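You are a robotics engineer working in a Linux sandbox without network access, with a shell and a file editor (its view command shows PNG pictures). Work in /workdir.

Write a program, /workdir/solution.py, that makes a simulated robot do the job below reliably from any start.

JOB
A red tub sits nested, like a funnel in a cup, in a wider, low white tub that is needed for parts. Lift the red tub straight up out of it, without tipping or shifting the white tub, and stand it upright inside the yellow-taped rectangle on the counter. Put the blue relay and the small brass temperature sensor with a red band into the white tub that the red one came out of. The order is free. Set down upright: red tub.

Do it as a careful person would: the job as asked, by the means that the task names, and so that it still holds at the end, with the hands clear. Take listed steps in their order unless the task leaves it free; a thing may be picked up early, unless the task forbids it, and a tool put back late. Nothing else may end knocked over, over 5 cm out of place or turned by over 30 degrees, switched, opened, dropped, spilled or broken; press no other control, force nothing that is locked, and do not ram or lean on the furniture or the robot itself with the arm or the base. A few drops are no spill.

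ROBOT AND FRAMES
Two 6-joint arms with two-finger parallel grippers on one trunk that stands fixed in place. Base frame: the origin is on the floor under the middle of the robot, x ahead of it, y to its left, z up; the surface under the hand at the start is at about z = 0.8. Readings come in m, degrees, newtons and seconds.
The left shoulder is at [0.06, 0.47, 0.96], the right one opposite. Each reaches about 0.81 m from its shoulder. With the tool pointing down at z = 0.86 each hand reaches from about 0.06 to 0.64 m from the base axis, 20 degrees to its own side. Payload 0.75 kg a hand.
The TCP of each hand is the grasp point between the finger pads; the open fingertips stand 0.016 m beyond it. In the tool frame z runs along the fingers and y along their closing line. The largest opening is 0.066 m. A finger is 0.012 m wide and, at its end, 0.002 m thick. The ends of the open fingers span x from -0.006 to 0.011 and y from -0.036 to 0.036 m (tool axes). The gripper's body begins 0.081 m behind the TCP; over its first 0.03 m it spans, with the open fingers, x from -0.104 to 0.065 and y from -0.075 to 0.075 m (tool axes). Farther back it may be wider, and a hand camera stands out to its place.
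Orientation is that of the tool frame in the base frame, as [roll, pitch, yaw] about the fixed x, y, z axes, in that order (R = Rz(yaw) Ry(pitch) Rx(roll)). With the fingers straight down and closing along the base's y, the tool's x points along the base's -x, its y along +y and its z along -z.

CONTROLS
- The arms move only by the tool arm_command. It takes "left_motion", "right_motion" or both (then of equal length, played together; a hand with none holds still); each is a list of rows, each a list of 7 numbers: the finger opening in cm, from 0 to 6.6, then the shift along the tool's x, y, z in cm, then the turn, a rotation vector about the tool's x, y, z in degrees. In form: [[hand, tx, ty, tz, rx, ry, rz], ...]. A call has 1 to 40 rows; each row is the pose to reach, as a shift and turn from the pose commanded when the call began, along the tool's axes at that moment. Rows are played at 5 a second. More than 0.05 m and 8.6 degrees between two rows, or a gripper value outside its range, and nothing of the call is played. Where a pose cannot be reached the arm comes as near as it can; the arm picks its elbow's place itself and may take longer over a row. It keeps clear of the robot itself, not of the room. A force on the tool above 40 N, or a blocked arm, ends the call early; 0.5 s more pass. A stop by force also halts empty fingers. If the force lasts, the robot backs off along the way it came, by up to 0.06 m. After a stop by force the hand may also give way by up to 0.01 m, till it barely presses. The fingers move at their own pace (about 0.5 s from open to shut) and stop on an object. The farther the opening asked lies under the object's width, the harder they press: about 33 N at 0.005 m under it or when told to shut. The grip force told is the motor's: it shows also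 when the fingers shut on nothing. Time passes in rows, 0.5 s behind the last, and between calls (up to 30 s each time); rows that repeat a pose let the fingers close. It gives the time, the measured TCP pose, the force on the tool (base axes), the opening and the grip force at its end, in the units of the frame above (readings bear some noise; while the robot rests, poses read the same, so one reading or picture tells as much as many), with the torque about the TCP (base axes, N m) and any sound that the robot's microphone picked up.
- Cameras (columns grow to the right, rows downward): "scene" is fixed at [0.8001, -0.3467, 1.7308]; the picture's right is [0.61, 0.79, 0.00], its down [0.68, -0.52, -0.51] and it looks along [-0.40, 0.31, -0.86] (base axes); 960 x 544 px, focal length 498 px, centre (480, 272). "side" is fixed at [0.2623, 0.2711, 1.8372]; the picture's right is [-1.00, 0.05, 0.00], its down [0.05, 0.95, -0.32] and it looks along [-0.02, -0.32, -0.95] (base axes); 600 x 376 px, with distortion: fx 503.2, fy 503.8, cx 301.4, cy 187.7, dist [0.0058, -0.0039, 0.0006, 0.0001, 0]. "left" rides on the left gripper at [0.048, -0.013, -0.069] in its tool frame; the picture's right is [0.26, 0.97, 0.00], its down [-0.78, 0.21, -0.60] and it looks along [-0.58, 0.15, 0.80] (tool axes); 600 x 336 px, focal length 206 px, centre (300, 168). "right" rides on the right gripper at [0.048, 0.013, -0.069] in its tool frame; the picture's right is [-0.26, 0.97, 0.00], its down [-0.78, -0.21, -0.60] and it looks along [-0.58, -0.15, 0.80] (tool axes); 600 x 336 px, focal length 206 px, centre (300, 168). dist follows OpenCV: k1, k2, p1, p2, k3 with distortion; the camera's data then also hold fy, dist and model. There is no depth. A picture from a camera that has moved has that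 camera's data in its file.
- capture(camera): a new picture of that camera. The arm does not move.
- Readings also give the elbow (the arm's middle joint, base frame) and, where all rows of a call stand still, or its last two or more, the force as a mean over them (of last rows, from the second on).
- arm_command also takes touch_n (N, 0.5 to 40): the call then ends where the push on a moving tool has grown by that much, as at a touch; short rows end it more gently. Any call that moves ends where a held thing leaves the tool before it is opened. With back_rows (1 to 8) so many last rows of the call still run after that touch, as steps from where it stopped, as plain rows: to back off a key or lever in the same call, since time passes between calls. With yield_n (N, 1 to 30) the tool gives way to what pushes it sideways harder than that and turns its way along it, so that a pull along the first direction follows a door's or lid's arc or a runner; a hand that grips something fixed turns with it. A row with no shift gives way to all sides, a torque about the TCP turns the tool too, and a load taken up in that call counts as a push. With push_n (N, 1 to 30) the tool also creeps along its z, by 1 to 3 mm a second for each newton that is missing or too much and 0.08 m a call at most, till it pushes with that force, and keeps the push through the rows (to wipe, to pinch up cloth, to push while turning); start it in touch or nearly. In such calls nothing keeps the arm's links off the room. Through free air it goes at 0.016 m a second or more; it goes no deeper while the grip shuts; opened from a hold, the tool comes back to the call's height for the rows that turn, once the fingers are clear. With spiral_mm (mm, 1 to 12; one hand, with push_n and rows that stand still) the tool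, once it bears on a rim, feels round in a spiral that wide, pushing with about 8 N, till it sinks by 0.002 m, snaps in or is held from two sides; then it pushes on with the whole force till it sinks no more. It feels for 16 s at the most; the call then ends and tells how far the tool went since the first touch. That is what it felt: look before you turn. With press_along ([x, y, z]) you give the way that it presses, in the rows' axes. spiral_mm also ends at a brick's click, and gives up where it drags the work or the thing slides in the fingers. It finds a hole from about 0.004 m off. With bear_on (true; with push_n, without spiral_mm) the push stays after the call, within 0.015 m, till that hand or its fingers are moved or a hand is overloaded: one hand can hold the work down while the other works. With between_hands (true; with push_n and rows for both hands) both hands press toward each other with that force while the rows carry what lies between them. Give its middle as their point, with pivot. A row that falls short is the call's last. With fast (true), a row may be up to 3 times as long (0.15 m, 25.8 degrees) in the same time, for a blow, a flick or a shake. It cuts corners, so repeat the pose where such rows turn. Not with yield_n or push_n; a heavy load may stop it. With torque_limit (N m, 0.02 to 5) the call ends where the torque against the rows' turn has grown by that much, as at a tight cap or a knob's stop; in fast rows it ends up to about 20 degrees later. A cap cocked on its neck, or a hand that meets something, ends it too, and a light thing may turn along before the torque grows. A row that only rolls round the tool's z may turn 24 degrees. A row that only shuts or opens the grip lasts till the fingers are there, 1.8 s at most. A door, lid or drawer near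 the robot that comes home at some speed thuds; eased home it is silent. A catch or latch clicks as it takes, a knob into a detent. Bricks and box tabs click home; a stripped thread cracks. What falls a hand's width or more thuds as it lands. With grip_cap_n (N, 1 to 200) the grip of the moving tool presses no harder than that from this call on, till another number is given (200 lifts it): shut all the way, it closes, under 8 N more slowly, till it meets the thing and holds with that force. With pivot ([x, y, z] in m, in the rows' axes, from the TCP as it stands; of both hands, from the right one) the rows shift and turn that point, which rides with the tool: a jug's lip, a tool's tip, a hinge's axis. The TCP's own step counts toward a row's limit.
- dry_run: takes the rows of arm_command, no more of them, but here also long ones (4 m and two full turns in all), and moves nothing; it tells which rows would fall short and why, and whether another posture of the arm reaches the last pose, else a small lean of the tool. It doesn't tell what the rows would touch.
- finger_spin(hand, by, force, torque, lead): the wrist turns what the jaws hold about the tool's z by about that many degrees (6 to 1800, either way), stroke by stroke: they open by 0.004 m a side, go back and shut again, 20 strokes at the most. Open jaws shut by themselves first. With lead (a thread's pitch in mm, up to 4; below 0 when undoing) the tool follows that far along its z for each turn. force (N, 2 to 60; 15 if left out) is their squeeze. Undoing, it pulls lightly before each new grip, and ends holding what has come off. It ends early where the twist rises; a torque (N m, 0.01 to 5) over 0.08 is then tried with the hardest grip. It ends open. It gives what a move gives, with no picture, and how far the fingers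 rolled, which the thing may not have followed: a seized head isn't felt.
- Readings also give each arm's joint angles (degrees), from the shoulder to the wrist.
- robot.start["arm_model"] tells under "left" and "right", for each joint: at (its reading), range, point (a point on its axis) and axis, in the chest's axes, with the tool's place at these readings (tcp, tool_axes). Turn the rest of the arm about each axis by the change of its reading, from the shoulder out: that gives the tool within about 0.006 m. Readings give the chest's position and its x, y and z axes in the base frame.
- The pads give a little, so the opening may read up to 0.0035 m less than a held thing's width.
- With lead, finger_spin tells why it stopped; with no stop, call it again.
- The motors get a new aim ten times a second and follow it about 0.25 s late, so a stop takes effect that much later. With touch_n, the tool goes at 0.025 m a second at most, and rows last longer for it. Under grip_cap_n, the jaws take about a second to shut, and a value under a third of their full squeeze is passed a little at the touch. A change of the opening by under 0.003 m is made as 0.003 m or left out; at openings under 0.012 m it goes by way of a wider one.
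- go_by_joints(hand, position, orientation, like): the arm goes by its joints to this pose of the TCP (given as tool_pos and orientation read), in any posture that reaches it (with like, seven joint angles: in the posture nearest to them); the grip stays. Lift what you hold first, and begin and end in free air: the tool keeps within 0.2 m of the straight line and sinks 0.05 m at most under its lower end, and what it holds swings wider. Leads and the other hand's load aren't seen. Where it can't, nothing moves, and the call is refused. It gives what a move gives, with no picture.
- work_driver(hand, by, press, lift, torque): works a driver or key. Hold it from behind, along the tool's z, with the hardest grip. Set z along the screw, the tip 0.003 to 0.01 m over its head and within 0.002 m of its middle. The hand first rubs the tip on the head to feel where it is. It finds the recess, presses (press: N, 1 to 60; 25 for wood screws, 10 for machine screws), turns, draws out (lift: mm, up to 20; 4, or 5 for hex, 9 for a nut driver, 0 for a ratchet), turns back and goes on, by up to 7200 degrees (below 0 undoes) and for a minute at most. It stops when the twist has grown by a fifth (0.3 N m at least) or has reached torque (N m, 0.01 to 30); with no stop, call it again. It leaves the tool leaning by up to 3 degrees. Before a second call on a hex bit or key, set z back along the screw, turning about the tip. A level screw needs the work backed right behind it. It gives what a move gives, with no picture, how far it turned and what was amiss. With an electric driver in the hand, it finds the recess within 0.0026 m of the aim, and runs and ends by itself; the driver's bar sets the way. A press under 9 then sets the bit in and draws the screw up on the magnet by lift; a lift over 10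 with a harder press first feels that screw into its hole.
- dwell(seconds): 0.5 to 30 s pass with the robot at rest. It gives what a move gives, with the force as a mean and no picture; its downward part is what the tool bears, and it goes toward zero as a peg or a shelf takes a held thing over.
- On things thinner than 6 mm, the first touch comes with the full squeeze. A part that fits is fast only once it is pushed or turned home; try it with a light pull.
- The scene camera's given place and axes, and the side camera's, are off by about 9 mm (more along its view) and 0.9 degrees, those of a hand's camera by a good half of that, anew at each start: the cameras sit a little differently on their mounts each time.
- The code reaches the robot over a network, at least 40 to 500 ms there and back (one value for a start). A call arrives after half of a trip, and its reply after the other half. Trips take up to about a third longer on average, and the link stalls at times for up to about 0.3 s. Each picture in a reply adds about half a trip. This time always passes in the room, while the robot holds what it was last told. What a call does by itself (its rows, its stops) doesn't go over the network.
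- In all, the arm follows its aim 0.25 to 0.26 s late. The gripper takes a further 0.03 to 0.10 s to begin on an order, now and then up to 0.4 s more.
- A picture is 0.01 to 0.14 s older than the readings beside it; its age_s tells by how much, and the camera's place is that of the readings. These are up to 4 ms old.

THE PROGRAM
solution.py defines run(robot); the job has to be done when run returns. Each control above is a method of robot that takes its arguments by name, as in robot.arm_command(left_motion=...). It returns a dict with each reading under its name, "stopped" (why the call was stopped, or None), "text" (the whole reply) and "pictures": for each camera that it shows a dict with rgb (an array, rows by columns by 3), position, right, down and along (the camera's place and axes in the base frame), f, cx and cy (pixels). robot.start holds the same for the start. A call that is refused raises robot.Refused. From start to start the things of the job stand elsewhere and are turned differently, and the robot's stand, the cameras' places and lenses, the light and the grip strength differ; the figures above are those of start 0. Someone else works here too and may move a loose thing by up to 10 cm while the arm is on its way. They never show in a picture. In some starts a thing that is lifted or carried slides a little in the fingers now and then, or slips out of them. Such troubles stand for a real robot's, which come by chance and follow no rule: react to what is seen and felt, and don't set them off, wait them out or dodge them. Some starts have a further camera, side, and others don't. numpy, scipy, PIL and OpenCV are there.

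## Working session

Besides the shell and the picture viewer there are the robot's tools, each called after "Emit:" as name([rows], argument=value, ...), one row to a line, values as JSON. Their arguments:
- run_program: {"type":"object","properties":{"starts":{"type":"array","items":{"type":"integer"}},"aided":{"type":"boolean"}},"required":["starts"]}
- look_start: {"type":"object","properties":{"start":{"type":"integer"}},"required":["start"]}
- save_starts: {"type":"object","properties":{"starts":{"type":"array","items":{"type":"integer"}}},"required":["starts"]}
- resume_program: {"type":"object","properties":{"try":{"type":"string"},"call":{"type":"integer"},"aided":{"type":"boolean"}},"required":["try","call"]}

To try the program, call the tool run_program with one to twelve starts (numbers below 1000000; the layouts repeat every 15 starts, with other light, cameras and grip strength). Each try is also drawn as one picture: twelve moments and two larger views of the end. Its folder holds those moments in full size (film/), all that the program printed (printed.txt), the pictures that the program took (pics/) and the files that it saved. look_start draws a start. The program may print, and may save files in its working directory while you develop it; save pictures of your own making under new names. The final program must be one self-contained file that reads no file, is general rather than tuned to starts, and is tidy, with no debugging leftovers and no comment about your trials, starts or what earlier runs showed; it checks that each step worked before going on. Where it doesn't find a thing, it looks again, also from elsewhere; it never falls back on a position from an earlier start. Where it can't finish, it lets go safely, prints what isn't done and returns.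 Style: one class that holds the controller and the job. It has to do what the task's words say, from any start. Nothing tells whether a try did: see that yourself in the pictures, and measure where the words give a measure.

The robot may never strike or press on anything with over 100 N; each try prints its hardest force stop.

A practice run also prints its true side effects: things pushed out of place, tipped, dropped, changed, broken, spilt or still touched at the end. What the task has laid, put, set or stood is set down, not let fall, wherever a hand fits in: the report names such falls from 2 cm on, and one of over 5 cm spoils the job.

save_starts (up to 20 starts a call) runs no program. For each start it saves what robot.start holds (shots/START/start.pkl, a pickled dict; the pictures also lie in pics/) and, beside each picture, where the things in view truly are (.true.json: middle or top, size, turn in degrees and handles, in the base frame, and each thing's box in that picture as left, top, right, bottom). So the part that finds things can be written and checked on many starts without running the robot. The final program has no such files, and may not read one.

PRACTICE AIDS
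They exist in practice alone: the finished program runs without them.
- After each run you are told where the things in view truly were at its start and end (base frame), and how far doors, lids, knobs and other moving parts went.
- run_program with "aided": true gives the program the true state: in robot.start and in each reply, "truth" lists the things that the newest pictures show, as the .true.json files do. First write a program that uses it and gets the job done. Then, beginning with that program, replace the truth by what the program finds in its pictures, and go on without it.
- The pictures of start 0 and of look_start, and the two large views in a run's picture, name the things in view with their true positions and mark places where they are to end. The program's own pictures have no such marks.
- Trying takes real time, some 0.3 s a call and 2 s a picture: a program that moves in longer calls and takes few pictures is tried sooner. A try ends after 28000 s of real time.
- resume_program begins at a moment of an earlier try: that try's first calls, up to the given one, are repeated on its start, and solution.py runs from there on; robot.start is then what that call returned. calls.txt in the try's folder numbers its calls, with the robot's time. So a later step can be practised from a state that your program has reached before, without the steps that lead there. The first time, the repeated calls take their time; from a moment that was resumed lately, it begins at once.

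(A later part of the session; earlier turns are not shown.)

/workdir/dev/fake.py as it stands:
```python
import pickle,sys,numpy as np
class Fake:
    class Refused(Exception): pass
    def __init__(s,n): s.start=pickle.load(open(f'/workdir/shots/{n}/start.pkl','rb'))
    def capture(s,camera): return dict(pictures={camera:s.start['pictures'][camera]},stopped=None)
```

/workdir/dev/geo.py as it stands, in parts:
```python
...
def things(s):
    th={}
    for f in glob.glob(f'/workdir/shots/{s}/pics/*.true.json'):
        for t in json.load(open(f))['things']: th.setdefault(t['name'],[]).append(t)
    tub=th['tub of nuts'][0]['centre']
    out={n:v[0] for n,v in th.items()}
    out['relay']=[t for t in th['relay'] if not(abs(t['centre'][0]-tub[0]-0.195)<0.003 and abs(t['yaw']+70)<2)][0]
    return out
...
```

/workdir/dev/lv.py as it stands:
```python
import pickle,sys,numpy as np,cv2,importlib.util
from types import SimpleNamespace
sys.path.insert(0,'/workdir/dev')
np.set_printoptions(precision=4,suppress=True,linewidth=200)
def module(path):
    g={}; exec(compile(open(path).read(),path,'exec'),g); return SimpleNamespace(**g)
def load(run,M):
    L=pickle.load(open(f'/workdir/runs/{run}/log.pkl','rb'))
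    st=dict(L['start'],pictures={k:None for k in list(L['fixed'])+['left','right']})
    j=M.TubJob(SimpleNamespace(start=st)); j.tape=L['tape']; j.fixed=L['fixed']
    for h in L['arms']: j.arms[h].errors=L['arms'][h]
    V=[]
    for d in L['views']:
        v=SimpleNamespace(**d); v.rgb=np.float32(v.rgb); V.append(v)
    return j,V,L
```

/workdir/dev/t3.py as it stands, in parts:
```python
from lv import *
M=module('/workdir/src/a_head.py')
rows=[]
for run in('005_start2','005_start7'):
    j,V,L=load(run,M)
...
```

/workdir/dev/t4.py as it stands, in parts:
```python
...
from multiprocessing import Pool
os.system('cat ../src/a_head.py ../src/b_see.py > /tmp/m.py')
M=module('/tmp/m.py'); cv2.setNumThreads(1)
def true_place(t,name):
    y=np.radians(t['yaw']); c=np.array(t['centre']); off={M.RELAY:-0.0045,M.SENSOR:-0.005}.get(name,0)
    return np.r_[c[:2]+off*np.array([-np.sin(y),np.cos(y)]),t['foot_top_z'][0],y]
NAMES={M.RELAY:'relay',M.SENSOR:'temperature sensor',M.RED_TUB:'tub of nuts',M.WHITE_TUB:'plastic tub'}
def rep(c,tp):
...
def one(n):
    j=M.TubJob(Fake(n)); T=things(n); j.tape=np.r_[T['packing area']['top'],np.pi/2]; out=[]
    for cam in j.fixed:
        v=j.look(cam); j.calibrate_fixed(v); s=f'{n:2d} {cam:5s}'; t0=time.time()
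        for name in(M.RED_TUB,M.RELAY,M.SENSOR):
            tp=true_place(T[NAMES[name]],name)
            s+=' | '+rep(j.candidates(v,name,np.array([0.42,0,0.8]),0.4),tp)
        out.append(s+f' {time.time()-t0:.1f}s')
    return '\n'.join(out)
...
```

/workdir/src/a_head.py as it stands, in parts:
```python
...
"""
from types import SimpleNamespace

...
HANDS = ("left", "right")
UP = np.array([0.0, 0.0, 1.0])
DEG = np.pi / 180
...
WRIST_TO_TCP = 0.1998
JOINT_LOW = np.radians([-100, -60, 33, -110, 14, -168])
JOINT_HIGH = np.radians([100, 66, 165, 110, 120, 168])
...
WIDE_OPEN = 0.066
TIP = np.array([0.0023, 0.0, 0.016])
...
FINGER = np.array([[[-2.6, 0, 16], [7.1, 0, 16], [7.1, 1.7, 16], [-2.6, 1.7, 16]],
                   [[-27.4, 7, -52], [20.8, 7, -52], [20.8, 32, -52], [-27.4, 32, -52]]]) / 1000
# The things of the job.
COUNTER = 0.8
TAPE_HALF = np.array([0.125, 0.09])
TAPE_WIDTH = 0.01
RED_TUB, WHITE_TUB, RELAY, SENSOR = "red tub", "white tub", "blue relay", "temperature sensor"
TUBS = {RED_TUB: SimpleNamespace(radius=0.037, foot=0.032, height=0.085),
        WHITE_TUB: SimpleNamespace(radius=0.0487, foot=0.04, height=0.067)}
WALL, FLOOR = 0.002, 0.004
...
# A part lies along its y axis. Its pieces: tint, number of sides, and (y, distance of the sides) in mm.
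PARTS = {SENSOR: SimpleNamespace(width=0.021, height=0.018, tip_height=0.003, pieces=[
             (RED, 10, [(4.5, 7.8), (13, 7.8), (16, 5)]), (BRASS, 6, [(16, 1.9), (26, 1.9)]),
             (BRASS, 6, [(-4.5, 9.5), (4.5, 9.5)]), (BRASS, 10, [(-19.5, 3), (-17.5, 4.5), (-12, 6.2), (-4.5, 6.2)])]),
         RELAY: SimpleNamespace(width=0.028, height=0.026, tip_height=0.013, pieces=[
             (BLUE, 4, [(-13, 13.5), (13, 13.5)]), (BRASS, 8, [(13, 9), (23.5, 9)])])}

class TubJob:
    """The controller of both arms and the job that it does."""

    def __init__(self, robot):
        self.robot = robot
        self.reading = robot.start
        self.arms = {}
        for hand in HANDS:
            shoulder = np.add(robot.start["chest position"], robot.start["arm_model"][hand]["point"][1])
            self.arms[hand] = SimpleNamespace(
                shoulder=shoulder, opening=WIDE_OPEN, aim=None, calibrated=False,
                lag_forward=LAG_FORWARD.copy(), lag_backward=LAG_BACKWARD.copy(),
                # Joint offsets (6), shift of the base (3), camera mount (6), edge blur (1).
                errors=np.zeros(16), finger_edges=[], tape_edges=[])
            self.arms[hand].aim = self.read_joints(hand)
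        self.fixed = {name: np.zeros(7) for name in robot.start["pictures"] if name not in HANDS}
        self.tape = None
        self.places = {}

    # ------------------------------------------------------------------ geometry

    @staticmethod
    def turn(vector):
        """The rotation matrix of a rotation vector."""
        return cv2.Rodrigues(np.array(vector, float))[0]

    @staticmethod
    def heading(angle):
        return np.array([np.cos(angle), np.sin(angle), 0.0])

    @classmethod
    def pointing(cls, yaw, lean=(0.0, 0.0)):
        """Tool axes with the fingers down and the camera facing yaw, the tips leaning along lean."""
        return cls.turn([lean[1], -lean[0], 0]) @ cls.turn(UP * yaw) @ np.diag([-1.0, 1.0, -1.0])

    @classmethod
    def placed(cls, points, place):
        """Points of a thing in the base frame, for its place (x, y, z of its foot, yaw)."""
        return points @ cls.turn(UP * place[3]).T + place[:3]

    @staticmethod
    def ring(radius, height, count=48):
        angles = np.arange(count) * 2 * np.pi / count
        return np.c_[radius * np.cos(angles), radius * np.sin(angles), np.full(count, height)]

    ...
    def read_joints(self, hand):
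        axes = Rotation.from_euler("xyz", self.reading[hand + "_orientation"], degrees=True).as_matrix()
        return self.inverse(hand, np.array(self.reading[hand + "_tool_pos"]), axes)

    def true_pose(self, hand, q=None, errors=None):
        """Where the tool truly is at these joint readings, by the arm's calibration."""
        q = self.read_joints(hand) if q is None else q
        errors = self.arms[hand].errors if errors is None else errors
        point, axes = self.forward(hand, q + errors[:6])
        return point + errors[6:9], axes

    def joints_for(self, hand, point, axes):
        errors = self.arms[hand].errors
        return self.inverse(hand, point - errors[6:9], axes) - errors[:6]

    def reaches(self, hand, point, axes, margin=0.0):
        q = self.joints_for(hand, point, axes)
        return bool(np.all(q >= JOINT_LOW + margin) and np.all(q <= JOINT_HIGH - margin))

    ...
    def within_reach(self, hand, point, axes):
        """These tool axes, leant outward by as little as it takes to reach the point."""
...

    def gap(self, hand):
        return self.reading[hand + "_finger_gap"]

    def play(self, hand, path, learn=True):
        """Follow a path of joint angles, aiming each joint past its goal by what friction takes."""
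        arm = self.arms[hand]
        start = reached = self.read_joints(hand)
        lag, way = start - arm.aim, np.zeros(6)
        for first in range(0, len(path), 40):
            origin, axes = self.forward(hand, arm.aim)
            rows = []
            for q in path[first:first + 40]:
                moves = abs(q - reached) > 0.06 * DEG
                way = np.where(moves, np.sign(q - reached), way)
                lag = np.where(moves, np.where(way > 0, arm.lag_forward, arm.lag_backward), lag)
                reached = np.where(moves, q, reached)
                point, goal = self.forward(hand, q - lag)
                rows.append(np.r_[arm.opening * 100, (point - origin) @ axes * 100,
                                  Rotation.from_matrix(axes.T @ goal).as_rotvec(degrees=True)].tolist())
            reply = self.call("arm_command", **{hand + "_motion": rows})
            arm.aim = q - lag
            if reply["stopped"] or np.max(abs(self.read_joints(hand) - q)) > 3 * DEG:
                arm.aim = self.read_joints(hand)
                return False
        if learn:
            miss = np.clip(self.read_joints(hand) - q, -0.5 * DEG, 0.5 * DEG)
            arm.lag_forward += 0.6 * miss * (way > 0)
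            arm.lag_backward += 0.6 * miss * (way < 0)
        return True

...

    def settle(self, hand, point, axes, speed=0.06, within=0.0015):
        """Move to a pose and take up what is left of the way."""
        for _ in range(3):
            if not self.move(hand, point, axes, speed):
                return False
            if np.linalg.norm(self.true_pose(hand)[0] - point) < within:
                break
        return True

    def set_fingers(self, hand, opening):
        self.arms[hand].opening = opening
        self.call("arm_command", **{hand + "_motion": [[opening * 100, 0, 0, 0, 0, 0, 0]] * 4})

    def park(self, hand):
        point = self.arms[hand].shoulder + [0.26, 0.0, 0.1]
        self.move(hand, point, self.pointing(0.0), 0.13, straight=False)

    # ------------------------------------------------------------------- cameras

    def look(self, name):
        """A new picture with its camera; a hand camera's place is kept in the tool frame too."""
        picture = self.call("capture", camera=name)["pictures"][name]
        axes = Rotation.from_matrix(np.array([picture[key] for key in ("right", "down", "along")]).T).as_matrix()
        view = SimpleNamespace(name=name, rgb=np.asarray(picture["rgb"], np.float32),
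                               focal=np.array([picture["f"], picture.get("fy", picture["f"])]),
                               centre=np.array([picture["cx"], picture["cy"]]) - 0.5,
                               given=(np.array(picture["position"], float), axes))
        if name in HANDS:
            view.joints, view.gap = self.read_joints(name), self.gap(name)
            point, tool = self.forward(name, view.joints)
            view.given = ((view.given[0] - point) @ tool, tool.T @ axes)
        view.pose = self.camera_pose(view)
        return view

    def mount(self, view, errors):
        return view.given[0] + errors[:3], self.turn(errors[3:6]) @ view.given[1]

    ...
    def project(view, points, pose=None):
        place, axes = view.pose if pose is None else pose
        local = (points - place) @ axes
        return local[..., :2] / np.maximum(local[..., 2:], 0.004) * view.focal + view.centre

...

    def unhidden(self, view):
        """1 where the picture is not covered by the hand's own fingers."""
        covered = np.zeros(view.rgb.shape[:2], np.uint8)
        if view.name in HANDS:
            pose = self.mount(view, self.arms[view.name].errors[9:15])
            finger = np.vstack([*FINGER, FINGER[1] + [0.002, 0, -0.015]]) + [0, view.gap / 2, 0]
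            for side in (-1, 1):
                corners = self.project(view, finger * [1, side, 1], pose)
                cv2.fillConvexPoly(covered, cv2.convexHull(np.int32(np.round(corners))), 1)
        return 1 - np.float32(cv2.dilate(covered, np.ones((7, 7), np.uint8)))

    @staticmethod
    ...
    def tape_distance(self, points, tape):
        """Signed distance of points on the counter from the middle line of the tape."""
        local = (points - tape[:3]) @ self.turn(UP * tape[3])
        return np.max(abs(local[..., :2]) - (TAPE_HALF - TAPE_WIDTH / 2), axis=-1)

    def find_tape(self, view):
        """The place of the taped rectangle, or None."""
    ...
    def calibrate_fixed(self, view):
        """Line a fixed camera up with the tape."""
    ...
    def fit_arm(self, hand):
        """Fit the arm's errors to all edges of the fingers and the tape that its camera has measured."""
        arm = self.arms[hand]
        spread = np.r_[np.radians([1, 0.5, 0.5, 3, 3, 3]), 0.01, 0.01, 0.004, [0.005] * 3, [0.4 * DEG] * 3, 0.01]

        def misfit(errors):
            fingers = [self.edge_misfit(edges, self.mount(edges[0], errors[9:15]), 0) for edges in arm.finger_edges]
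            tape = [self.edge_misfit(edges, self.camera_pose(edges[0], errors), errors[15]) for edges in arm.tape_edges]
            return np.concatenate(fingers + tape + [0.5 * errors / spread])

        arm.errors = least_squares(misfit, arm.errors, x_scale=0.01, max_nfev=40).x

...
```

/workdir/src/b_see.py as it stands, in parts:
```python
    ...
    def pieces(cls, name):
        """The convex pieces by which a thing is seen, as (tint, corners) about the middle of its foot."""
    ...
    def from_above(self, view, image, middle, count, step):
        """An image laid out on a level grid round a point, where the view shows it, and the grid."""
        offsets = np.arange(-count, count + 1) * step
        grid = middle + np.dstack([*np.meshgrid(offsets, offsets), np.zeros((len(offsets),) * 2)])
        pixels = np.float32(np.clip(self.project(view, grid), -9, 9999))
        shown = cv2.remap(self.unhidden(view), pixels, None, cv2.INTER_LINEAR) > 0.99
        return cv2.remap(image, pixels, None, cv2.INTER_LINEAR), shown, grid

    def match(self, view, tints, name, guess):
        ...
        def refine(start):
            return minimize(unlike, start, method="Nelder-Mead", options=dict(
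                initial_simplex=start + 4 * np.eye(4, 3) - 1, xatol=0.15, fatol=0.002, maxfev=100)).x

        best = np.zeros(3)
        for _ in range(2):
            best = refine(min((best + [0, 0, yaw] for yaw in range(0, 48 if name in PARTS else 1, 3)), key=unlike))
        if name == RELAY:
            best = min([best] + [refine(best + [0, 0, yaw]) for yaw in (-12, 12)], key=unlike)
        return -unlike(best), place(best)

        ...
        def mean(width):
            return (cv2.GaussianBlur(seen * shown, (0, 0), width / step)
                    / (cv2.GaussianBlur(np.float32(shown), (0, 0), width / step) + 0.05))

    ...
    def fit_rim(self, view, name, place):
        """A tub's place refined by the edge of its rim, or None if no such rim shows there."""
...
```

```bash
cd /workdir && python - <<'E'
s=open('src/b_see.py').read()
s=s.replace("for yaw in (-12, 12)], key=unlike)","for yaw in (0, 12, 24, 36)], key=unlike)").replace("best = min([best] + [refine(best","best = min([refine(best")
open('src/b_see.py','w').write(s)
s=open('src/a_head.py').read()
s=s.replace("from types import SimpleNamespace","from itertools import product\nfrom types import SimpleNamespace")
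s=s.replace("[-100, -60, 33, -110, 14, -168]","[-100, -60, 41, -110, 14, -168]")
s=s.replace("tip_height=0.003","grip_depth=0.006").replace("tip_height=0.013","grip_depth=-0.002")
s=s.replace("shoulder=shoulder, opening=WIDE_OPEN, aim=None, calibrated=False,","shoulder=shoulder, opening=WIDE_OPEN, aim=None, aim_known=True, calibrated=False, load=None,")
s=s.replace("""                arm.aim = self.read_joints(hand)
                return False""","""                arm.aim, arm.aim_known = self.read_joints(hand), False
                return False""")
s=s.replace("np.radians([1, 0.5, 0.5, 3, 3, 3]), 0.01, 0.01, 0.004","np.radians([1.5, 0.5, 0.5, 3, 3, 3]), 0.015, 0.015, 0.004")
old=s[s.index("    def settle("):s.index("    # ------------------------------------------------------------------- cameras")]
new='''    def go(self, hand, point, axes, speed=0.06, straight=True):
        """Move, and make sure that the hand got there with its load."""
        arrived = self.move(hand, point, axes, speed, straight)
        self.check_hold(hand)
        self.require(arrived, f"the {hand} arm was stopped on its way")

    def settle(self, hand, point, axes, speed=0.04):
        """Go to a pose and take up what friction has left of the way."""
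        for _ in range(4):
            self.go(hand, point, axes, speed)
            if np.linalg.norm(self.true_pose(hand)[0] - point) < 0.0015:
                break

    def rise(self, hand, height, speed=0.06):
        point, axes = self.true_pose(hand)
        if point[2] < height - 0.008:
            point[2] = height
            self.go(hand, point, self.within_reach(hand, point, axes), speed)

    def travel(self, hand, point, axes, height=TRAVEL_HEIGHT):
        """Go up to a height, across, and down to a pose."""
        arm = self.arms[hand]
        self.rise(hand, height)
        if not arm.aim_known:
            arm.aim = self.read_joints(hand)
            reply = self.call("go_by_joints", hand=hand, position=self.reading[hand + "_tool_pos"],
                              orientation=self.reading[hand + "_orientation"])
            arm.aim_known = not reply["stopped"]
        above = np.r_[point[:2], max(point[2], height)]
        self.go(hand, above, self.within_reach(hand, above, axes), 0.08 if arm.load else 0.13, straight=False)
        if point[2] < height:
            self.go(hand, point, axes)

    def set_fingers(self, hand, opening):
        self.arms[hand].opening = opening
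        self.call("arm_command", **{hand + "_motion": [[opening * 100, 0, 0, 0, 0, 0, 0]] * 4})

    def park(self, hand):
        point = self.arms[hand].shoulder + [0.26, 0.0, 0.1]
        if np.linalg.norm(self.true_pose(hand)[0] - point) > 0.04:
            self.travel(hand, point, self.pointing(0.0))

    def use(self, hand):
        """Make room for one hand and have it ready."""
        self.park(HANDS[1 - HANDS.index(hand)])
        if not self.arms[hand].calibrated:
            self.calibrate(hand)

'''
s=s.replace(old,new)
s=s.replace('''    def gap(self, hand):
        return self.reading[hand + "_finger_gap"]
''','''    @staticmethod
    def require(condition, complaint):
        if not condition:
            raise RuntimeError(complaint)

    def gap(self, hand):
        return self.reading[hand + "_finger_gap"]

    def check_hold(self, hand):
        load = self.arms[hand].load
        if load and self.gap(hand) < 0.3 * load.gap:
            self.arms[hand].load = None
            point, axes = self.true_pose(hand)
            self.places[load.name] = np.r_[(point + axes @ load.foot)[:2], COUNTER, 0]
            raise RuntimeError(f"the {load.name} slipped out of the {hand} hand")
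''')
s=s.replace('''            view.joints, view.gap = self.read_joints(name), self.gap(name)
''','''            view.joints, view.gap, view.load = self.read_joints(name), self.gap(name), self.arms[name].load
''')
old=s[s.index("    def unhidden("):s.index("    @staticmethod\n    def coloured")]
new='''    def unhidden(self, view):
        """1 where the picture is not covered by the hand's own fingers or by what they hold."""
        covered = np.zeros(view.rgb.shape[:2], np.uint8)
        if view.name in HANDS:
            pose = self.mount(view, self.arms[view.name].errors[9:15])
            finger = np.vstack([*FINGER, FINGER[1] + [0.002, 0, -0.015]]) + [0, view.gap / 2, 0]
            for body in [finger, finger * [1, -1, 1]] + ([view.load.corners] if view.load else []):
                cv2.fillConvexPoly(covered, cv2.convexHull(np.int32(np.round(self.project(view, body, pose)))), 1)
        return 1 - np.float32(cv2.dilate(covered, np.ones((7, 7), np.uint8)))

'''
s=s.replace(old,new)
s=s.replace('''COUNTER = 0.8
''','''COUNTER = 0.8
TRAVEL_HEIGHT = COUNTER + 0.16
WORK_MIDDLE, WORK_RADIUS = np.array([0.42, 0.0, COUNTER]), 0.45
''')
s=s.replace("        self.places = {}\n","        self.places = {}\n        self.overviews = []\n")
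open('src/a_head.py','w').write(s)
E
cat > src/c_job.py <<'E'

    # ------------------------------------------------------------------- finding

    def in_white_tub(self, place):
        tub = self.places.get(WHITE_TUB)
        return tub is not None and np.linalg.norm(place[:2] - tub[:2]) < TUBS[WHITE_TUB].foot

    def sight(self, view, name, middle=None, radius=0.15):
        """Note where a view shows a thing, near a point or else near its last place. False if it does not."""
        middle = self.places[name] if middle is None else middle
        for likeness, place in sorted(self.candidates(view, name, middle, radius), key=lambda fit: -fit[0]):
            place[2] = COUNTER + FLOOR * (name != WHITE_TUB and self.in_white_tub(place))
            by_rim = name in TUBS and view.name in HANDS
            if likeness < (0.35 if by_rim else 0.62):
                break
            place = self.fit_rim(view, name, place) if by_rim else place
            if place is not None:
                self.note(name, place)
                return True
        return False

    def note(self, name, place):
        """Keep a thing's place. The white tub and what is in it go together."""
        if name == WHITE_TUB:
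            for part in PARTS.keys() & self.places.keys():
                if self.in_white_tub(self.places[part]):
                    self.places[part] = self.places[part] + (place - self.places[name]) * [1, 1, 0, 0]
        elif name == RED_TUB and self.nested:
            self.places[WHITE_TUB] = np.r_[place[:2], COUNTER, 0]
            place[2] = COUNTER + FLOOR
        self.places[name] = place

    def survey(self):
        """Clear the view and take a picture with each fixed camera."""
        for hand in HANDS:
            self.park(hand)
        self.overviews = [self.look(camera) for camera in self.fixed]
        return self.overviews

    def sweep(self, hand):
        """Pictures of the counter from a hand that is taken over it."""
        shoulder = self.arms[hand].shoulder
        for radius, bearing in ((0.33, 20), (0.33, 60), (0.52, 65), (0.52, 40), (0.52, 15)):
            bearing *= -np.sign(shoulder[1]) * DEG
            self.travel(hand, shoulder + radius * self.heading(bearing) + 0.06 * UP, self.pointing(bearing))
            yield self.look(hand)

    def wide_views(self):
        yield from self.survey()
        for hand in reversed(HANDS):
            self.use(hand)
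            yield from self.sweep(hand)

    def look_down(self, hand, place, turned=0.0):
        """A picture of a place from the open hand, high above it."""
        self.use(hand)
        self.rise(hand, TRAVEL_HEIGHT)
        self.arms[hand].opening = WIDE_OPEN
        yaw = self.bearing(hand, place) + turned
        self.travel(hand, np.r_[place[:2], TRAVEL_HEIGHT] - 0.02 * self.heading(yaw), self.pointing(yaw))
        return self.look(hand)

    def inspect(self, name):
        """Look at a thing closely, if need be from a second side. False if it is not near its last place."""
        hand = "right"
        if name in PARTS and not self.in_white_tub(self.places[name]):
            grasp = self.plan_grasp(name)
            hand = grasp.hand if grasp else HANDS[int(self.places[name][1] < 0)]
        for turned in (0, -70 * DEG):
            view = self.look_down(hand, self.places[name], turned)
            if self.sight(view, name):
                for other in PARTS.keys() & self.places.keys() - {name}:
                    self.sight(view, other)
                return True
        return False

    def locate(self, name):
        if name in self.places and self.inspect(name):
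            return
        self.require(any(self.sight(view, name, WORK_MIDDLE, WORK_RADIUS) and self.inspect(name)
                         for view in self.wide_views()), f"the {name} is nowhere to be seen")

    # ------------------------------------------------------------------ planning

    @staticmethod
    def hand_outline(opening):
        """Points on the edges of the fingers and on the underside of the gripper, in the tool frame."""
        finger = np.linspace(*FINGER, 24).reshape(-1, 3) + [0, opening / 2, 0]
        body = [[x, y, -0.081] for x in np.linspace(-0.104, 0.065, 6) for y in np.linspace(-0.075, 0.075, 5)]
        return np.vstack([finger, finger * [1, -1, 1], body])

    def overlap(self, points, places, margin):
        """How far each set of points has to go up to clear the counter and these things, widened by a margin."""
        ground = np.full(points.shape[:-1], COUNTER)
        for name, place in places.items():
            local = ((points - place[:3]) @ self.turn(UP * place[3]))[..., :2]
            if name in TUBS:
                tub = TUBS[name]
                radii = [tub.foot - WALL - margin, tub.radius - WALL - margin, tub.radius + margin]
                tops = place[2] + np.array([FLOOR, tub.height + 0.002, tub.height + 0.002])
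                ground = np.maximum(ground, np.interp(np.linalg.norm(local, axis=-1), radii, tops, right=0))
                continue
            for _, corners in self.pieces(name):
                low, high = corners.min(0), corners.max(0)
                over = np.all((local > low[:2] - margin / 2) & (local < high[:2] + margin / 2), axis=-1)
                ground = np.maximum(ground, (place[2] + high[2]) * over)
        return np.max(ground - points[..., 2], axis=-1)

    def leaning(self, yaw, ahead, aside):
        """Tool axes whose fingertips lean by so many degrees ahead of the camera and to its left."""
        return self.pointing(yaw, (ahead * self.heading(yaw) + aside * self.heading(yaw + np.pi / 2)) * DEG)

    def plan_grasp(self, name, earlier=None):
        """The most upright grasp across a part that is in reach and clear of the rest, or None."""
        part, place = PARTS[name], self.places[name]
        others = {other: at for other, at in self.places.items() if other != name}
        grasps = []
        for hand, facing, ahead, aside in product(HANDS, (-90, 90), range(-40, 41, 4), range(-20, 21, 4)):
            axes = self.leaning(place[3] + facing * DEG, ahead, aside)
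            point = place[:3] + UP * part.height / 2 + axes @ (UP * part.grip_depth - TIP)
            if not all(self.reaches(hand, point - axes[:, 2] * back, axes, 2 * DEG) for back in (APPROACH, 0)):
                continue
            cost = (ahead / 25) ** 2 + (aside / 9) ** 2 + 0.04 * abs(self.joints_for(hand, point, axes)[5])
            cost += 0.7 * (hand == "left")
            if earlier:
                cost += 0.5 * (hand != earlier.hand) + min(0.3, 2 * np.linalg.norm(axes - earlier.axes))
            for room, tightness in ((0.016, 0.0), (0.009, 0.5)):
                outline = point + self.hand_outline(part.width + room) @ axes.T
                back = axes[:, 2] * max(0.0, place[2] + 0.002 - outline[:, 2].min())
                crowding = sum(price * (self.overlap(outline - back, others, margin) > 0)
                               for margin, price in ((0.002, 20), (0.006, 3), (0.012, 0.7)))
                grasps.append(SimpleNamespace(hand=hand, point=point - back, axes=axes, opening=part.width + room,
                                              cost=cost + tightness + crowding))
        return min(grasps, key=lambda grasp: grasp.cost, default=None)

    def plan_pinch(self, earlier=None):
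        """A pinch of the red tub's wall with which it can be carried upright into the tape, or None."""
        hand, tub, place = "right", TUBS[RED_TUB], self.places[RED_TUB]
        room = TAPE_HALF - TAPE_WIDTH - tub.radius - 0.02
        shares = sorted(product(np.linspace(-1, 1, 5), repeat=2), key=np.linalg.norm)
        spots = [self.placed(np.r_[share * room, 0], self.tape) for share in shares]
        spots = [spot for spot in spots if all(np.linalg.norm(spot[:2] - at[:2]) > 0.095
                                               for other, at in self.places.items() if other != RED_TUB)] or spots

        def pose(foot, turned, ahead):
            axes = self.leaning(self.bearing(hand, foot) - turned * DEG, ahead, 0)
            wall = foot + UP * (tub.height - PINCH_DEPTH) - axes[:, 1] * (tub.radius - 1.5 * WALL)
            return wall - axes @ TIP, axes

        def fits(foot, *posture):
            point, axes = pose(foot, *posture)
            return all(self.reaches(hand, point + UP * lift, axes, DEG) for lift in (TUB_LIFT, 0))

        grasps = []
        for posture in product(range(0, 91, 15), range(0, 41, 4)):
            spot = next((spot for spot in spots if fits(spot, *posture)), None) if fits(place[:3], *posture) else None
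            if spot is not None:
                point, axes = pose(place[:3], *posture)
                cost = (posture[0] / 150) ** 2 + (posture[1] / 12) ** 2 + np.linalg.norm(spot - self.tape[:3]) / 0.06
                cost += min(0.3, 2 * np.linalg.norm(axes - earlier.axes)) if earlier else 0
                grasps.append(SimpleNamespace(hand=hand, point=point, axes=axes, opening=0.024, cost=cost,
                                              goal=pose(spot, *posture)))
        return min(grasps, key=lambda grasp: grasp.cost, default=None)

    def plan_release(self, hand):
        """The pose that brings the held part nearest to the white tub's floor without touching anything."""
        load, tub = self.arms[hand].load, self.places[WHITE_TUB]
        bearing = self.bearing(hand, tub)
        places = {name: at for name, at in self.places.items() if self.in_white_tub(at)}
        for other in PARTS.keys() - places.keys() - {load.name}:
            places[other] = np.r_[tub[:3] + UP * FLOOR + 0.016 * self.heading(bearing + np.pi / 2), bearing + np.pi / 2]
        outline = np.vstack([self.hand_outline(load.gap + RELEASE_ROOM), load.corners])
        shifts = np.mgrid[-13:14, -13:14, 0:1].reshape(3, -1).T * 0.001
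        shifts = shifts[np.all(np.round(shifts * 1000) % 2 == 0, axis=1)]
        best, best_cost = None, np.inf
        for turned, ahead, aside in product(range(-90, 91, 30), range(-15, 36, 5), range(-20, 21, 5)):
            axes = self.leaning(bearing + turned * DEG, ahead, aside)
            middle = tub[:3] + UP * TUBS[WHITE_TUB].height + axes[:, 2] * 0.035
            if not self.reaches(hand, middle + UP * 0.08, axes, 4 * DEG):
                continue
            raised = self.overlap(middle + shifts[:, None] + outline @ axes.T, places, 0.0045)
            point = middle + shifts[raised.argmin()] + UP * raised.min()
            cost = (point + axes @ load.corners.mean(0))[2] + 4e-6 * (ahead**2 + aside**2) + 1e-5 * abs(turned)
            if cost < best_cost:
                best, best_cost = (point, axes), cost
        self.require(best is not None, f"the {WHITE_TUB} is out of reach")
        return best

    def bareness(self, spot):
        """How plain the counter looks round a spot to the fixed camera that sees it best, from 0 to 1."""
        spreads = []
        for view in self.overviews:
            seen, shown, _ = self.from_above(view, np.log(view.rgb + 30), spot, 12, 0.003)
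            spreads.append(abs(cv2.blur(seen, (3, 3)) - cv2.blur(seen, (9, 9))).max() if shown.all() else 1)
        return 1 - min(spreads + [1])

    def plan_handover(self, hand):
        """A pose that lays the held part level on bare counter, where the right hand reaches it upright."""
        load, tub = self.arms[hand].load, self.places[WHITE_TUB]
        origin, origin_axes = load.origin
        best, best_cost = None, np.inf
        for spot in tub[:3] + np.vstack([self.ring(radius, 0, 60) for radius in (0.115, 0.135, 0.155)]):
            upright = self.pointing(self.bearing("right", spot))
            if (not self.reaches("right", spot + UP * 0.1, upright, 3 * DEG)
                    or any(np.linalg.norm(spot[:2] - at[:2]) < (0.11 if name in TUBS else 0.065)
                           for name, at in self.places.items())):
                continue
            for turned in sorted(range(-90, 91, 15), key=abs):
                axes = self.turn(UP * turned * DEG) @ origin_axes
                point = spot - axes @ load.foot
                outline = point + UP * 0.004 + self.hand_outline(load.gap + 0.012) @ axes.T
                if (all(self.reaches(hand, point + UP * lift, axes, DEG) for lift in (0, APPROACH))
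                        and self.overlap(outline, self.places, 0.015) <= 0):
                    cost = np.linalg.norm(spot[:2] - (origin[:2] + tub[:2]) / 2) - 0.2 * self.bareness(spot)
                    if cost < best_cost:
                        best, best_cost = (point, axes), cost
                    break
        self.require(best is not None, f"there is no free place to hand the {load.name} over")
        return best

    # ------------------------------------------------------------------ handling

    def close_in(self, name):
        """Bring the open fingers just over a thing, following it for as long as it is seen to have moved."""
        grasp = None
        for _ in range(6):
            earlier, grasp = grasp, self.plan_grasp(name, grasp) if name in PARTS else self.plan_pinch(grasp)
            self.require(grasp, f"the {name} is out of reach")
            hand, over = grasp.hand, grasp.point - grasp.axes[:, 2] * APPROACH
            if (earlier and earlier.hand == hand and np.linalg.norm(grasp.point - earlier.point) < 0.008
                    and np.linalg.norm(grasp.axes - earlier.axes) < 0.35):
                self.arms[hand].opening = grasp.opening
                self.settle(hand, over + grasp.axes[:, 2] * 0.008, grasp.axes)
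                return grasp
            self.use(hand)
            self.arms[hand].opening = WIDE_OPEN if name in TUBS else grasp.opening
            self.travel(hand, over, grasp.axes)
            self.require(self.sight(self.look(hand), name), f"the {name} is no longer where it was")
        raise RuntimeError(f"the {name} does not stay in one place")

    def take(self, name):
        """Grip a thing, and note how it lies in the hand."""
        grasp = self.close_in(name)
        hand = grasp.hand
        self.settle(hand, grasp.point, grasp.axes, 0.025)
        point, axes = self.true_pose(hand)
        self.require(np.linalg.norm(point - grasp.point) < 0.004, f"the fingers did not get round the {name}")
        self.set_fingers(hand, 0.0)
        least, most = (0.6 * PARTS[name].width, PARTS[name].width + 0.004) if name in PARTS else (0.0008, 0.008)
        self.require(least < self.gap(hand) < most, f"the {hand} hand has no proper grip on the {name}")
        place = self.places.pop(name)
        corners = self.placed(np.vstack([corners for _, corners in self.pieces(name)]), place)
        self.arms[hand].load = SimpleNamespace(name=name, gap=self.gap(hand), origin=(point, axes),
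                                               foot=(place[:3] - point) @ axes, corners=(corners - point) @ axes)
        return grasp

    def set_down(self, hand, point, axes):
        """Lower the load in small steps to a pose, or until it rests on something, let go and draw back."""
        arm = self.arms[hand]
        self.go(hand, point + UP * 0.02, axes, 0.04)
        self.settle(hand, point + UP * 0.016, axes)
        for above in (0.012, 0.008, 0.004, 0.0):
            before = self.true_pose(hand)[0][2]
            self.move(hand, point + UP * above, axes, 0.02, learn=False)
            height = self.true_pose(hand)[0][2]
            if height > point[2] + above + 0.005 and height > before - 0.001:
                break
        self.let_go(hand)

    def let_go(self, hand):
        arm = self.arms[hand]
        load, arm.load = arm.load, None
        point, axes = self.true_pose(hand)
        self.places[load.name] = np.r_[(point + axes @ load.foot)[:2], COUNTER, 0]
        self.set_fingers(hand, load.gap + (RELEASE_ROOM if load.name in PARTS else 0.02))
        self.go(hand, point + UP * APPROACH, axes, 0.02)

    def move_red_tub(self):
        grasp = self.take(RED_TUB)
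        self.nested = False
        hand, (goal, goal_axes) = grasp.hand, grasp.goal
        for lift in (0.02, 0.05, TUB_LIFT):
            self.go(hand, grasp.point + UP * lift, grasp.axes, 0.03)
        self.go(hand, goal + UP * TUB_LIFT, goal_axes, 0.08)
        self.set_down(hand, goal - UP * 0.006, goal_axes)

    def stow(self, name):
        """Put a part into the white tub. The left hand does not reach it, and lays the part out for the right."""
        grasp = self.take(name)
        hand = grasp.hand
        self.go(hand, grasp.point - grasp.axes[:, 2] * 0.015, grasp.axes, 0.02)
        if hand == "left":
            point, axes = self.plan_handover(hand)
            self.travel(hand, point + UP * APPROACH, axes, CARRY_HEIGHT)
            self.set_down(hand, point, axes)
            return
        for _ in range(4):
            tub = self.places[WHITE_TUB]
            point, axes = self.plan_release(hand)
            self.travel(hand, np.r_[point[:2], CARRY_HEIGHT], axes, CARRY_HEIGHT)
            self.require(self.sight(self.look(hand), WHITE_TUB), f"the {WHITE_TUB} is no longer where it was")
            moved = self.places[WHITE_TUB][:3] - tub[:3]
            if np.linalg.norm(moved) < 0.008:
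                self.settle(hand, np.r_[point[:2], CARRY_HEIGHT - 0.01] + moved, axes)
                self.set_down(hand, point + moved, axes)
                return
        raise RuntimeError(f"the {WHITE_TUB} does not stay in one place")

    def back_off(self):
        """After a step that failed: put back what is still held, and take the hands up."""
        for hand, arm in self.arms.items():
            if arm.load:
                point, axes = arm.load.origin
                self.travel(hand, point + UP * APPROACH, axes, point[2] + TUB_LIFT)
                self.set_down(hand, point, axes)
            elif arm.opening == 0:
                self.set_fingers(hand, min(self.gap(hand) + 0.01, WIDE_OPEN))
            self.rise(hand, TRAVEL_HEIGHT, 0.04)

    # ----------------------------------------------------------------------- job

    def prepare(self):
        """Find the tape, line the cameras up with it, and take stock."""
        for view in chain(self.survey(), self.sweep("right")):
            self.tape = self.find_tape(view)
            if self.tape is not None:
                break
        self.require(self.tape is not None, "the taped rectangle is nowhere to be seen")
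        for view in self.overviews:
            self.calibrate_fixed(view)
            for name in GOALS:
                self.sight(view, name, WORK_MIDDLE, WORK_RADIUS)

    def is_home(self, name):
        place = self.places[name]
        if name in PARTS:
            return self.in_white_tub(place)
        return self.tape_distance(place[:3], self.tape) < -TUBS[name].radius - TAPE_WIDTH / 2

    def bring_home(self, name):
        """Work on a thing until it is seen where it belongs. False if that does not come about."""
        for _ in range(ATTEMPTS):
            try:
                self.back_off()
                if name in PARTS:
                    self.locate(WHITE_TUB)
                self.locate(name)
                if self.is_home(name):
                    return True
                self.stow(name) if name in PARTS else self.move_red_tub()
            except (RuntimeError, self.robot.Refused) as trouble:
                print(f"Setback: {trouble}.")
        return False

    def run(self):
        self.prepare()
        done = {}
        for name in GOALS:
            done[name] = self.bring_home(name)
        for hand in HANDS:
            self.park(hand)
        print(done)
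E
python - <<'E'
s=open('/workdir/src/a_head.py').read()
s=s.replace("from itertools import product","from itertools import chain, product")
s=s.replace("        self.overviews = []\n","        self.overviews = []\n        self.nested = True\n")
s=s.replace('''

class TubJob''','''GOALS = {RED_TUB: "upright inside the taped rectangle", SENSOR: "in the white tub", RELAY: "in the white tub"}

# The handling.
CARRY_HEIGHT = COUNTER + 0.125
APPROACH = 0.035
PINCH_DEPTH = 0.018
TUB_LIFT = 0.085
RELEASE_ROOM = 0.006
ATTEMPTS = 8


class TubJob''',1).replace("])}\nGOALS","])}\nGOALS")
open('/workdir/src/a_head.py','w').write(s)
E
sed -n 30,70p src/a_head.py
cat > dev/devlog.py <<'E'


import pickle, traceback, time as _time
np.set_printoptions(precision=4,suppress=True,linewidth=200)
TN={RELAY:'relay',SENSOR:'temperature sensor',RED_TUB:'tub of nuts',WHITE_TUB:'plastic tub'}
class Dev(TubJob):
    def __init__(s,robot):
        s.log=[]; s.f=open('dev.txt','w'); s.tr=robot.start.get('truth') or []; s.n=0; s.views=[]
        super().__init__(robot)
    def say(s,*a): print(f'[{s.n} {s.reading["time"]:.0f}s]',*a,file=s.f,flush=True)
    def call(s,control,**kw):
        try: r=super().call(control,**kw)
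        except Exception as e: s.say('REFUSED',control,e); raise
        s.n+=1
        if r.get('truth'): s.tr=r['truth']
        if r.get('stopped'): s.say('STOPPED',r['stopped'])
        if 'sound' in r.get('text',''): s.say('TEXT',r['text'].split('chest axes')[-1][50:])
        s.log.append((control,kw,{k:v for k,v in r.items() if k!='pictures'}))
        return r
    def look(s,name):
        v=super().look(name); d=dict(vars(v)); d['rgb']=np.uint8(v.rgb); d['truth']=s.tr; d['n']=s.n
        d['errors']=s.arms[name].errors.copy() if name in HANDS else s.fixed[name].copy(); d['tape']=s.tape; d['places']=dict(s.places); s.views.append(d); return v
    def move(s,hand,point,axes,*a,**k):
        p0=s.true_pose(hand)[0]
        r=super().move(hand,point,axes,*a,**k); p,R=s.true_pose(hand)
        s.say('  move',hand,point,'len',round(1000*np.linalg.norm(point-p0)),'miss',np.round((p-point)*1000,1),np.round(Rotation.from_matrix(R@axes.T).as_rotvec(degrees=True),1),'gap',s.gap(hand),'F',s.reading[hand+'_contact_force'],r); return r
    def thing(s,name,near=None):
        t=[x for x in s.tr if x['name']==name]
        if near is not None and t: t.sort(key=lambda x:np.linalg.norm(np.array(x.get('centre',[0,0])[:2])-near[:2]))
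        return t[0] if t else None
    def brief(s,name,near):
        t=s.thing(TN[name],near); return {k:t[k] for k in('centre','yaw','tilt','foot_top_z') if k in t} if t else ''
    def candidates(s,view,name,middle,radius):
        c=super().candidates(view,name,middle,radius); s.best=sorted([round(float(x[0]),2) for x in c])[::-1][:2]; return c
    def sight(s,view,name,*a,**k):
        r=super().sight(view,name,*a,**k); s.say('SIGHT',view.name,name,r,s.best,s.places.get(name),s.brief(name,s.places.get(name))); return r
    def calibrate(s,hand):
        super().calibrate(hand); a=s.arms[hand]; s.say('CAL',hand,np.round(a.errors*1000,1),[len(e[1]) for e in a.finger_edges+a.tape_edges])
    def lean(s,R): return np.round(np.degrees([np.arctan2(-R[1,0],-R[0,0]),np.arcsin(-R[2,0]),np.arcsin(R[2,1])]))
    def close_in(s,name):
        g=super().close_in(name); s.say('GRASP',name,g.hand,g.point,s.lean(g.axes),g.opening,round(g.cost,2)); return g
    def set_fingers(s,hand,o):
        super().set_fingers(hand,o); s.say('FINGERS',hand,round(o,4),s.gap(hand))
    def set_down(s,hand,point,axes):
        s.say('SETDOWN',hand,point,s.lean(axes)); return super().set_down(hand,point,axes)
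    def let_go(s,hand):
        if s.tr:
            s.look(hand); p=s.true_pose(hand)[0]; s.say('LETGO',s.brief(s.arms[hand].load.name,p),s.brief(WHITE_TUB,p))
        return super().let_go(hand)
    def require(s,c,m):
        if not c: s.say('FAIL',m)
        return TubJob.require(c,m)
    def save(s): pickle.dump(dict(log=s.log,views=s.views,start={k:v for k,v in s.robot.start.items() if k!='pictures'},arms={h:s.arms[h].errors for h in HANDS},fixed=s.fixed,tape=s.tape),open('log.pkl','wb'))
E
cat > dev/e4.py <<'E'
def run(robot):
    j=Dev(robot)
    try: j.run()
    except Exception: print(traceback.format_exc())
    finally: j.save()
E
echo 'cat src/a_head.py src/b_see.py src/c_job.py dev/devlog.py dev/${1:-e4}.py > solution.py && python -m py_compile solution.py' > mk.sh; sh mk.sh
```

```text
WIDE_OPEN = 0.066
TIP = np.array([0.0023, 0.0, 0.016])
FINGER_EDGES = np.array([[[7.1, 1.7, 16.0], [14.5, 18.0, -20.7]],
                         [[-23.3, 5.8, -40.7], [-2.6, 0.0, 16.0]],
                         [[-2.6, 0.0, 16.0], [7.1, 0.0, 16.0]]]) / 1000
FINGER = np.array([[[-2.6, 0, 16], [7.1, 0, 16], [7.1, 1.7, 16], [-2.6, 1.7, 16]],
                   [[-27.4, 7, -52], [20.8, 7, -52], [20.8, 32, -52], [-27.4, 32, -52]]]) / 1000

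# The things of the job.
COUNTER = 0.8
TRAVEL_HEIGHT = COUNTER + 0.16
WORK_MIDDLE, WORK_RADIUS = np.array([0.42, 0.0, COUNTER]), 0.45
TAPE_HALF = np.array([0.125, 0.09])
TAPE_WIDTH = 0.01
RED_TUB, WHITE_TUB, RELAY, SENSOR = "red tub", "white tub", "blue relay", "temperature sensor"
TUBS = {RED_TUB: SimpleNamespace(radius=0.037, foot=0.032, height=0.085),
        WHITE_TUB: SimpleNamespace(radius=0.0487, foot=0.04, height=0.067)}
WALL, FLOOR = 0.002, 0.004
# Tints: red over green, green over blue, and whiteness.
RED, BRASS, BLUE, WHITE = (0.33, 0.03, 0), (0.08, 0.17, 0), (-0.09, -0.18, 0), (0, 0, 0.55)
# A part lies along its y axis. Its pieces: tint, number of sides, and (y, distance of the sides) in mm.
PARTS = {SENSOR: SimpleNamespace(width=0.021, height=0.018, grip_depth=0.006, pieces=[
             (RED, 10, [(4.5, 7.8), (13, 7.8), (16, 5)]), (BRASS, 6, [(16, 1.9), (26, 1.9)]),
             (BRASS, 6, [(-4.5, 9.5), (4.5, 9.5)]), (BRASS, 10, [(-19.5, 3), (-17.5, 4.5), (-12, 6.2), (-4.5, 6.2)])]),
         RELAY: SimpleNamespace(width=0.028, height=0.026, grip_depth=-0.002, pieces=[
             (BLUE, 4, [(-13, 13.5), (13, 13.5)]), (BRASS, 8, [(13, 9), (23.5, 9)])])}
GOALS = {RED_TUB: "upright inside the taped rectangle", SENSOR: "in the white tub", RELAY: "in the white tub"}

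# The handling.
CARRY_HEIGHT = COUNTER + 0.125
APPROACH = 0.035
PINCH_DEPTH = 0.018
TUB_LIFT = 0.085
RELEASE_ROOM = 0.006
ATTEMPTS = 8


class TubJob:
    """The controller of both arms and the job that it does."""

    def __init__(self, robot):
```

```bash
cd /workdir && cat > dev/t5.py <<'E'
from lv import *
import time
from fake import Fake
from geo import things
M=module('/workdir/solution.py')
from t4 import true_place,NAMES,rep
for run in('005_start2','005_start7'):
    j,V,L=load(run,M)
    RV=[v for v in V if v.name=='right']; LV=[v for v in V if v.name=='left'][-8:]
    for name,vs in((M.RED_TUB,RV[6:9]+RV[-3:-2]),(M.WHITE_TUB,RV[-2:]+[v for v in V if v.name in('scene','side')][-2:]),(M.RELAY,LV[:4]),(M.SENSOR,LV[4:])):
        for v in vs:
            v.load=None
            t=sorted([x for x in v.truth if x['name']==NAMES[name]],key=lambda x:x['centre'][0])[0]; tp=true_place(t,name)
            c=j.candidates(v,name,tp,0.15); s=rep(c,tp)
            if name in M.TUBS and c:
                p=j.fit_rim(v,name,max(c,key=lambda x:x[0])[1]); s+=' rim '+str(None if p is None else np.round((p-tp)[:2]*1000,1))
            print(run,v.name,name,s)
lean=lambda R:np.round(np.degrees([np.arctan2(-R[1,0],-R[0,0]),np.arcsin(-R[2,0]),np.arcsin(R[2,1])]))
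for n in range(15):
    j=M.TubJob(Fake(n)); T=things(n); j.tape=np.r_[T['packing area']['top'],np.pi/2]
    j.places={k:true_place(T[v],k) for k,v in NAMES.items() if k!=M.WHITE_TUB}; j.note(M.RED_TUB,j.places[M.RED_TUB])
    t0=time.time(); g=j.plan_pinch(); s=f'{n} tub {j.places[M.RED_TUB][:2]} {lean(g.axes)} {g.cost:.2f}'
    j.places[M.RED_TUB]=j.tape.copy()
    for p in M.PARTS:
        g=j.plan_grasp(p); s+=f' | {g.hand} {lean(g.axes)} {g.opening:.3f} {g.cost:.2f}' if g else ' | NONE'
    print(s,f'{time.time()-t0:.1f}s')
E
cd dev && python t5.py
```

```text
005_start2 right red tub 0.83 ( -1.3,  0.2, 117)                    rim [-0.4  0.6]
005_start2 right red tub 0.79 ( -1.3,  0.6, 118)                    rim [-0.2  1.3]
005_start2 right red tub 0.74 ( -0.9,  1.0,  81)                    rim [-0.3  1.5]
005_start2 right red tub 0.88 (  1.2,  0.3, 177)                    rim [0.9 0.4]
005_start2 right white tub 0.81 ( -0.2,  1.0,  94)                    rim [-0.7  0.9]
005_start2 right white tub 0.76 ( -1.6,  0.8, 133)                    rim [-0.7  1.2]
005_start2 scene white tub 0.42 ( 18.6,-15.4,  85)                    rim None
005_start2 side white tub 0.83 (  4.7, 10.2, 108)                    rim [ 4.7 10. ]
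005_start2 left blue relay 0.93 (  1.2,  0.0,  -1) F0.30@(0.64, 0.09)
005_start2 left blue relay 0.91 ( -0.1,  1.6,  -1)                   
005_start2 left blue relay 0.94 (  2.2, -1.3,  -1) F0.16@(0.56, 0.08)
005_start2 left blue relay 0.92 (  1.8,  0.4,  -0) F0.34@(0.62, 0.07)
005_start2 left temperature sensor 0.93 ( -1.0, -0.8,  -0)                   
005_start2 left temperature sensor 0.93 ( -1.5,  0.9,  -2)                   
005_start2 left temperature sensor 0.83 ( -1.4, -2.7,  -1)                   
005_start2 left temperature sensor 0.91 ( -0.5, -1.1,   1)                   
005_start7 right red tub 0.83 ( -3.3, -0.9, 117)                    rim [-0.4  0. ]
005_start7 right red tub 0.78 ( -3.1, -1.6, 106)                    rim [0.4 0.7]
005_start7 right red tub 0.70 ( -2.5, -3.1, 160)                    rim [-0.2 -0.5]
005_start7 right red tub 0.89 (  0.7, -0.9, 141)                    rim [ 0.1 -0.9]
005_start7 right white tub 0.83 ( -1.1,  0.5, 135)                    rim [-1.3  0.2]
005_start7 right white tub 0.78 ( -2.1, -1.0,  97) F0.56@(0.26,-0.05) rim [-1.3 -0.3]
005_start7 scene white tub 0.46 (  9.9, 17.5,  99)                    rim [ 0.7 -2.3]
005_start7 side white tub 0.72 ( -6.7,  6.7, 135)                    rim [-7.4  6.6]
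005_start7 left blue relay 0.94 ( -0.4, -0.1,  -1)                   
005_start7 left blue relay 0.95 (  0.2,  0.2,  -1)                   
005_start7 left blue relay 0.94 ( -1.0, -0.7,   2)                   
005_start7 left blue relay 0.93 ( -0.1, -0.4,   0)                   
005_start7 left temperature sensor 0.85 ( -0.9,  0.5,   1)                   
005_start7 left temperature sensor 0.94 ( -0.8,  0.7,  -0)                   
005_start7 left temperature sensor 0.86 ( -1.4, -0.4,   0)                   
005_start7 left temperature sensor 0.94 ( -0.7, -0.4,  -0)                   
0 tub [ 0.4 -0.1] [47. -0.  0.] 0.00 | left [-87.  -0.   0.] 0.037 0.73 | right [-8. -0.  0.] 0.044 0.06 4.2s
1 tub [ 0.5 -0.1] [-5.  8. -0.] 1.15 | left [-48.  -0.   0.] 0.037 0.70 | right [131.  -0.   0.] 0.044 0.06 3.1s
2 tub [ 0.45 -0.1 ] [-1.  4. -0.] 0.20 | right [17. -0.  0.] 0.037 0.03 | left [ 9. -0.  0.] 0.044 0.74 4.1s
3 tub [ 0.5 -0.1] [-35.   4.   0.] 1.40 | right [46. 40. -0.] 0.037 3.26 | left [-6. -0.  0.] 0.044 0.73 1.8s
4 tub [ 0.4 -0.1] [47. -0.  0.] 0.00 | right [-115.  -12.   -0.] 0.037 0.34 | right [121.  -0.   0.] 0.044 0.04 2.7s
5 tub [ 0.4 -0.1] [47. -0.  0.] 0.00 | left [ 9. -0.  0.] 0.037 0.74 | right [-125.  -16.    8.] 0.037 2.51 3.1s
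6 tub [ 0.4  -0.15] [43. -0.  0.] 0.00 | right [122.  -0.   0.] 0.037 0.05 | right [96. -0.  0.] 0.044 0.02 3.7s
7 tub [ 0.4 -0.1] [47. -0.  0.] 0.00 | left [-28.  -0.   0.] 0.037 0.71 | left [-39.  -0.   0.] 0.044 0.71 2.1s
8 tub [ 0.45 -0.1 ] [-2.  4. -0.] 0.20 | left [-74.  -0.   0.] 0.037 0.72 | right [21. -0.  0.] 0.044 0.03 3.9s
9 tub [ 0.45 -0.1 ] [-2.  4. -0.] 0.20 | left [-85.  16.   0.] 0.037 1.14 | right [98. 16. -4.] 0.044 0.63 2.6s
10 tub [ 0.4 -0.1] [47. -0.  0.] 0.00 | right [-128.  -16.   -0.] 0.037 0.52 | right [ 5. -0.  0.] 0.044 0.05 5.5s
11 tub [ 0.45 -0.15] [ 9. -0.  0.] 0.04 | right [110.   8.  -0.] 0.037 0.14 | right [-12.  -0.   0.] 0.044 0.04 3.3s
12 tub [ 0.4 -0.1] [47. -0.  0.] 0.00 | left [-26.  -0.   0.] 0.037 0.72 | right [-22.   0.   4.] 0.044 0.26 2.8s
13 tub [ 0.45 -0.1 ] [-2.  4.  0.] 0.20 | left [13. -0.  0.] 0.037 0.75 | right [25. -0.  0.] 0.044 0.03 4.5s
14 tub [ 0.5  -0.15] [-9.  4. -0.] 0.82 | right [42. 32. -8.] 0.037 3.14 | right [ 3.  4. -0.] 0.044 0.06 1.9s
```

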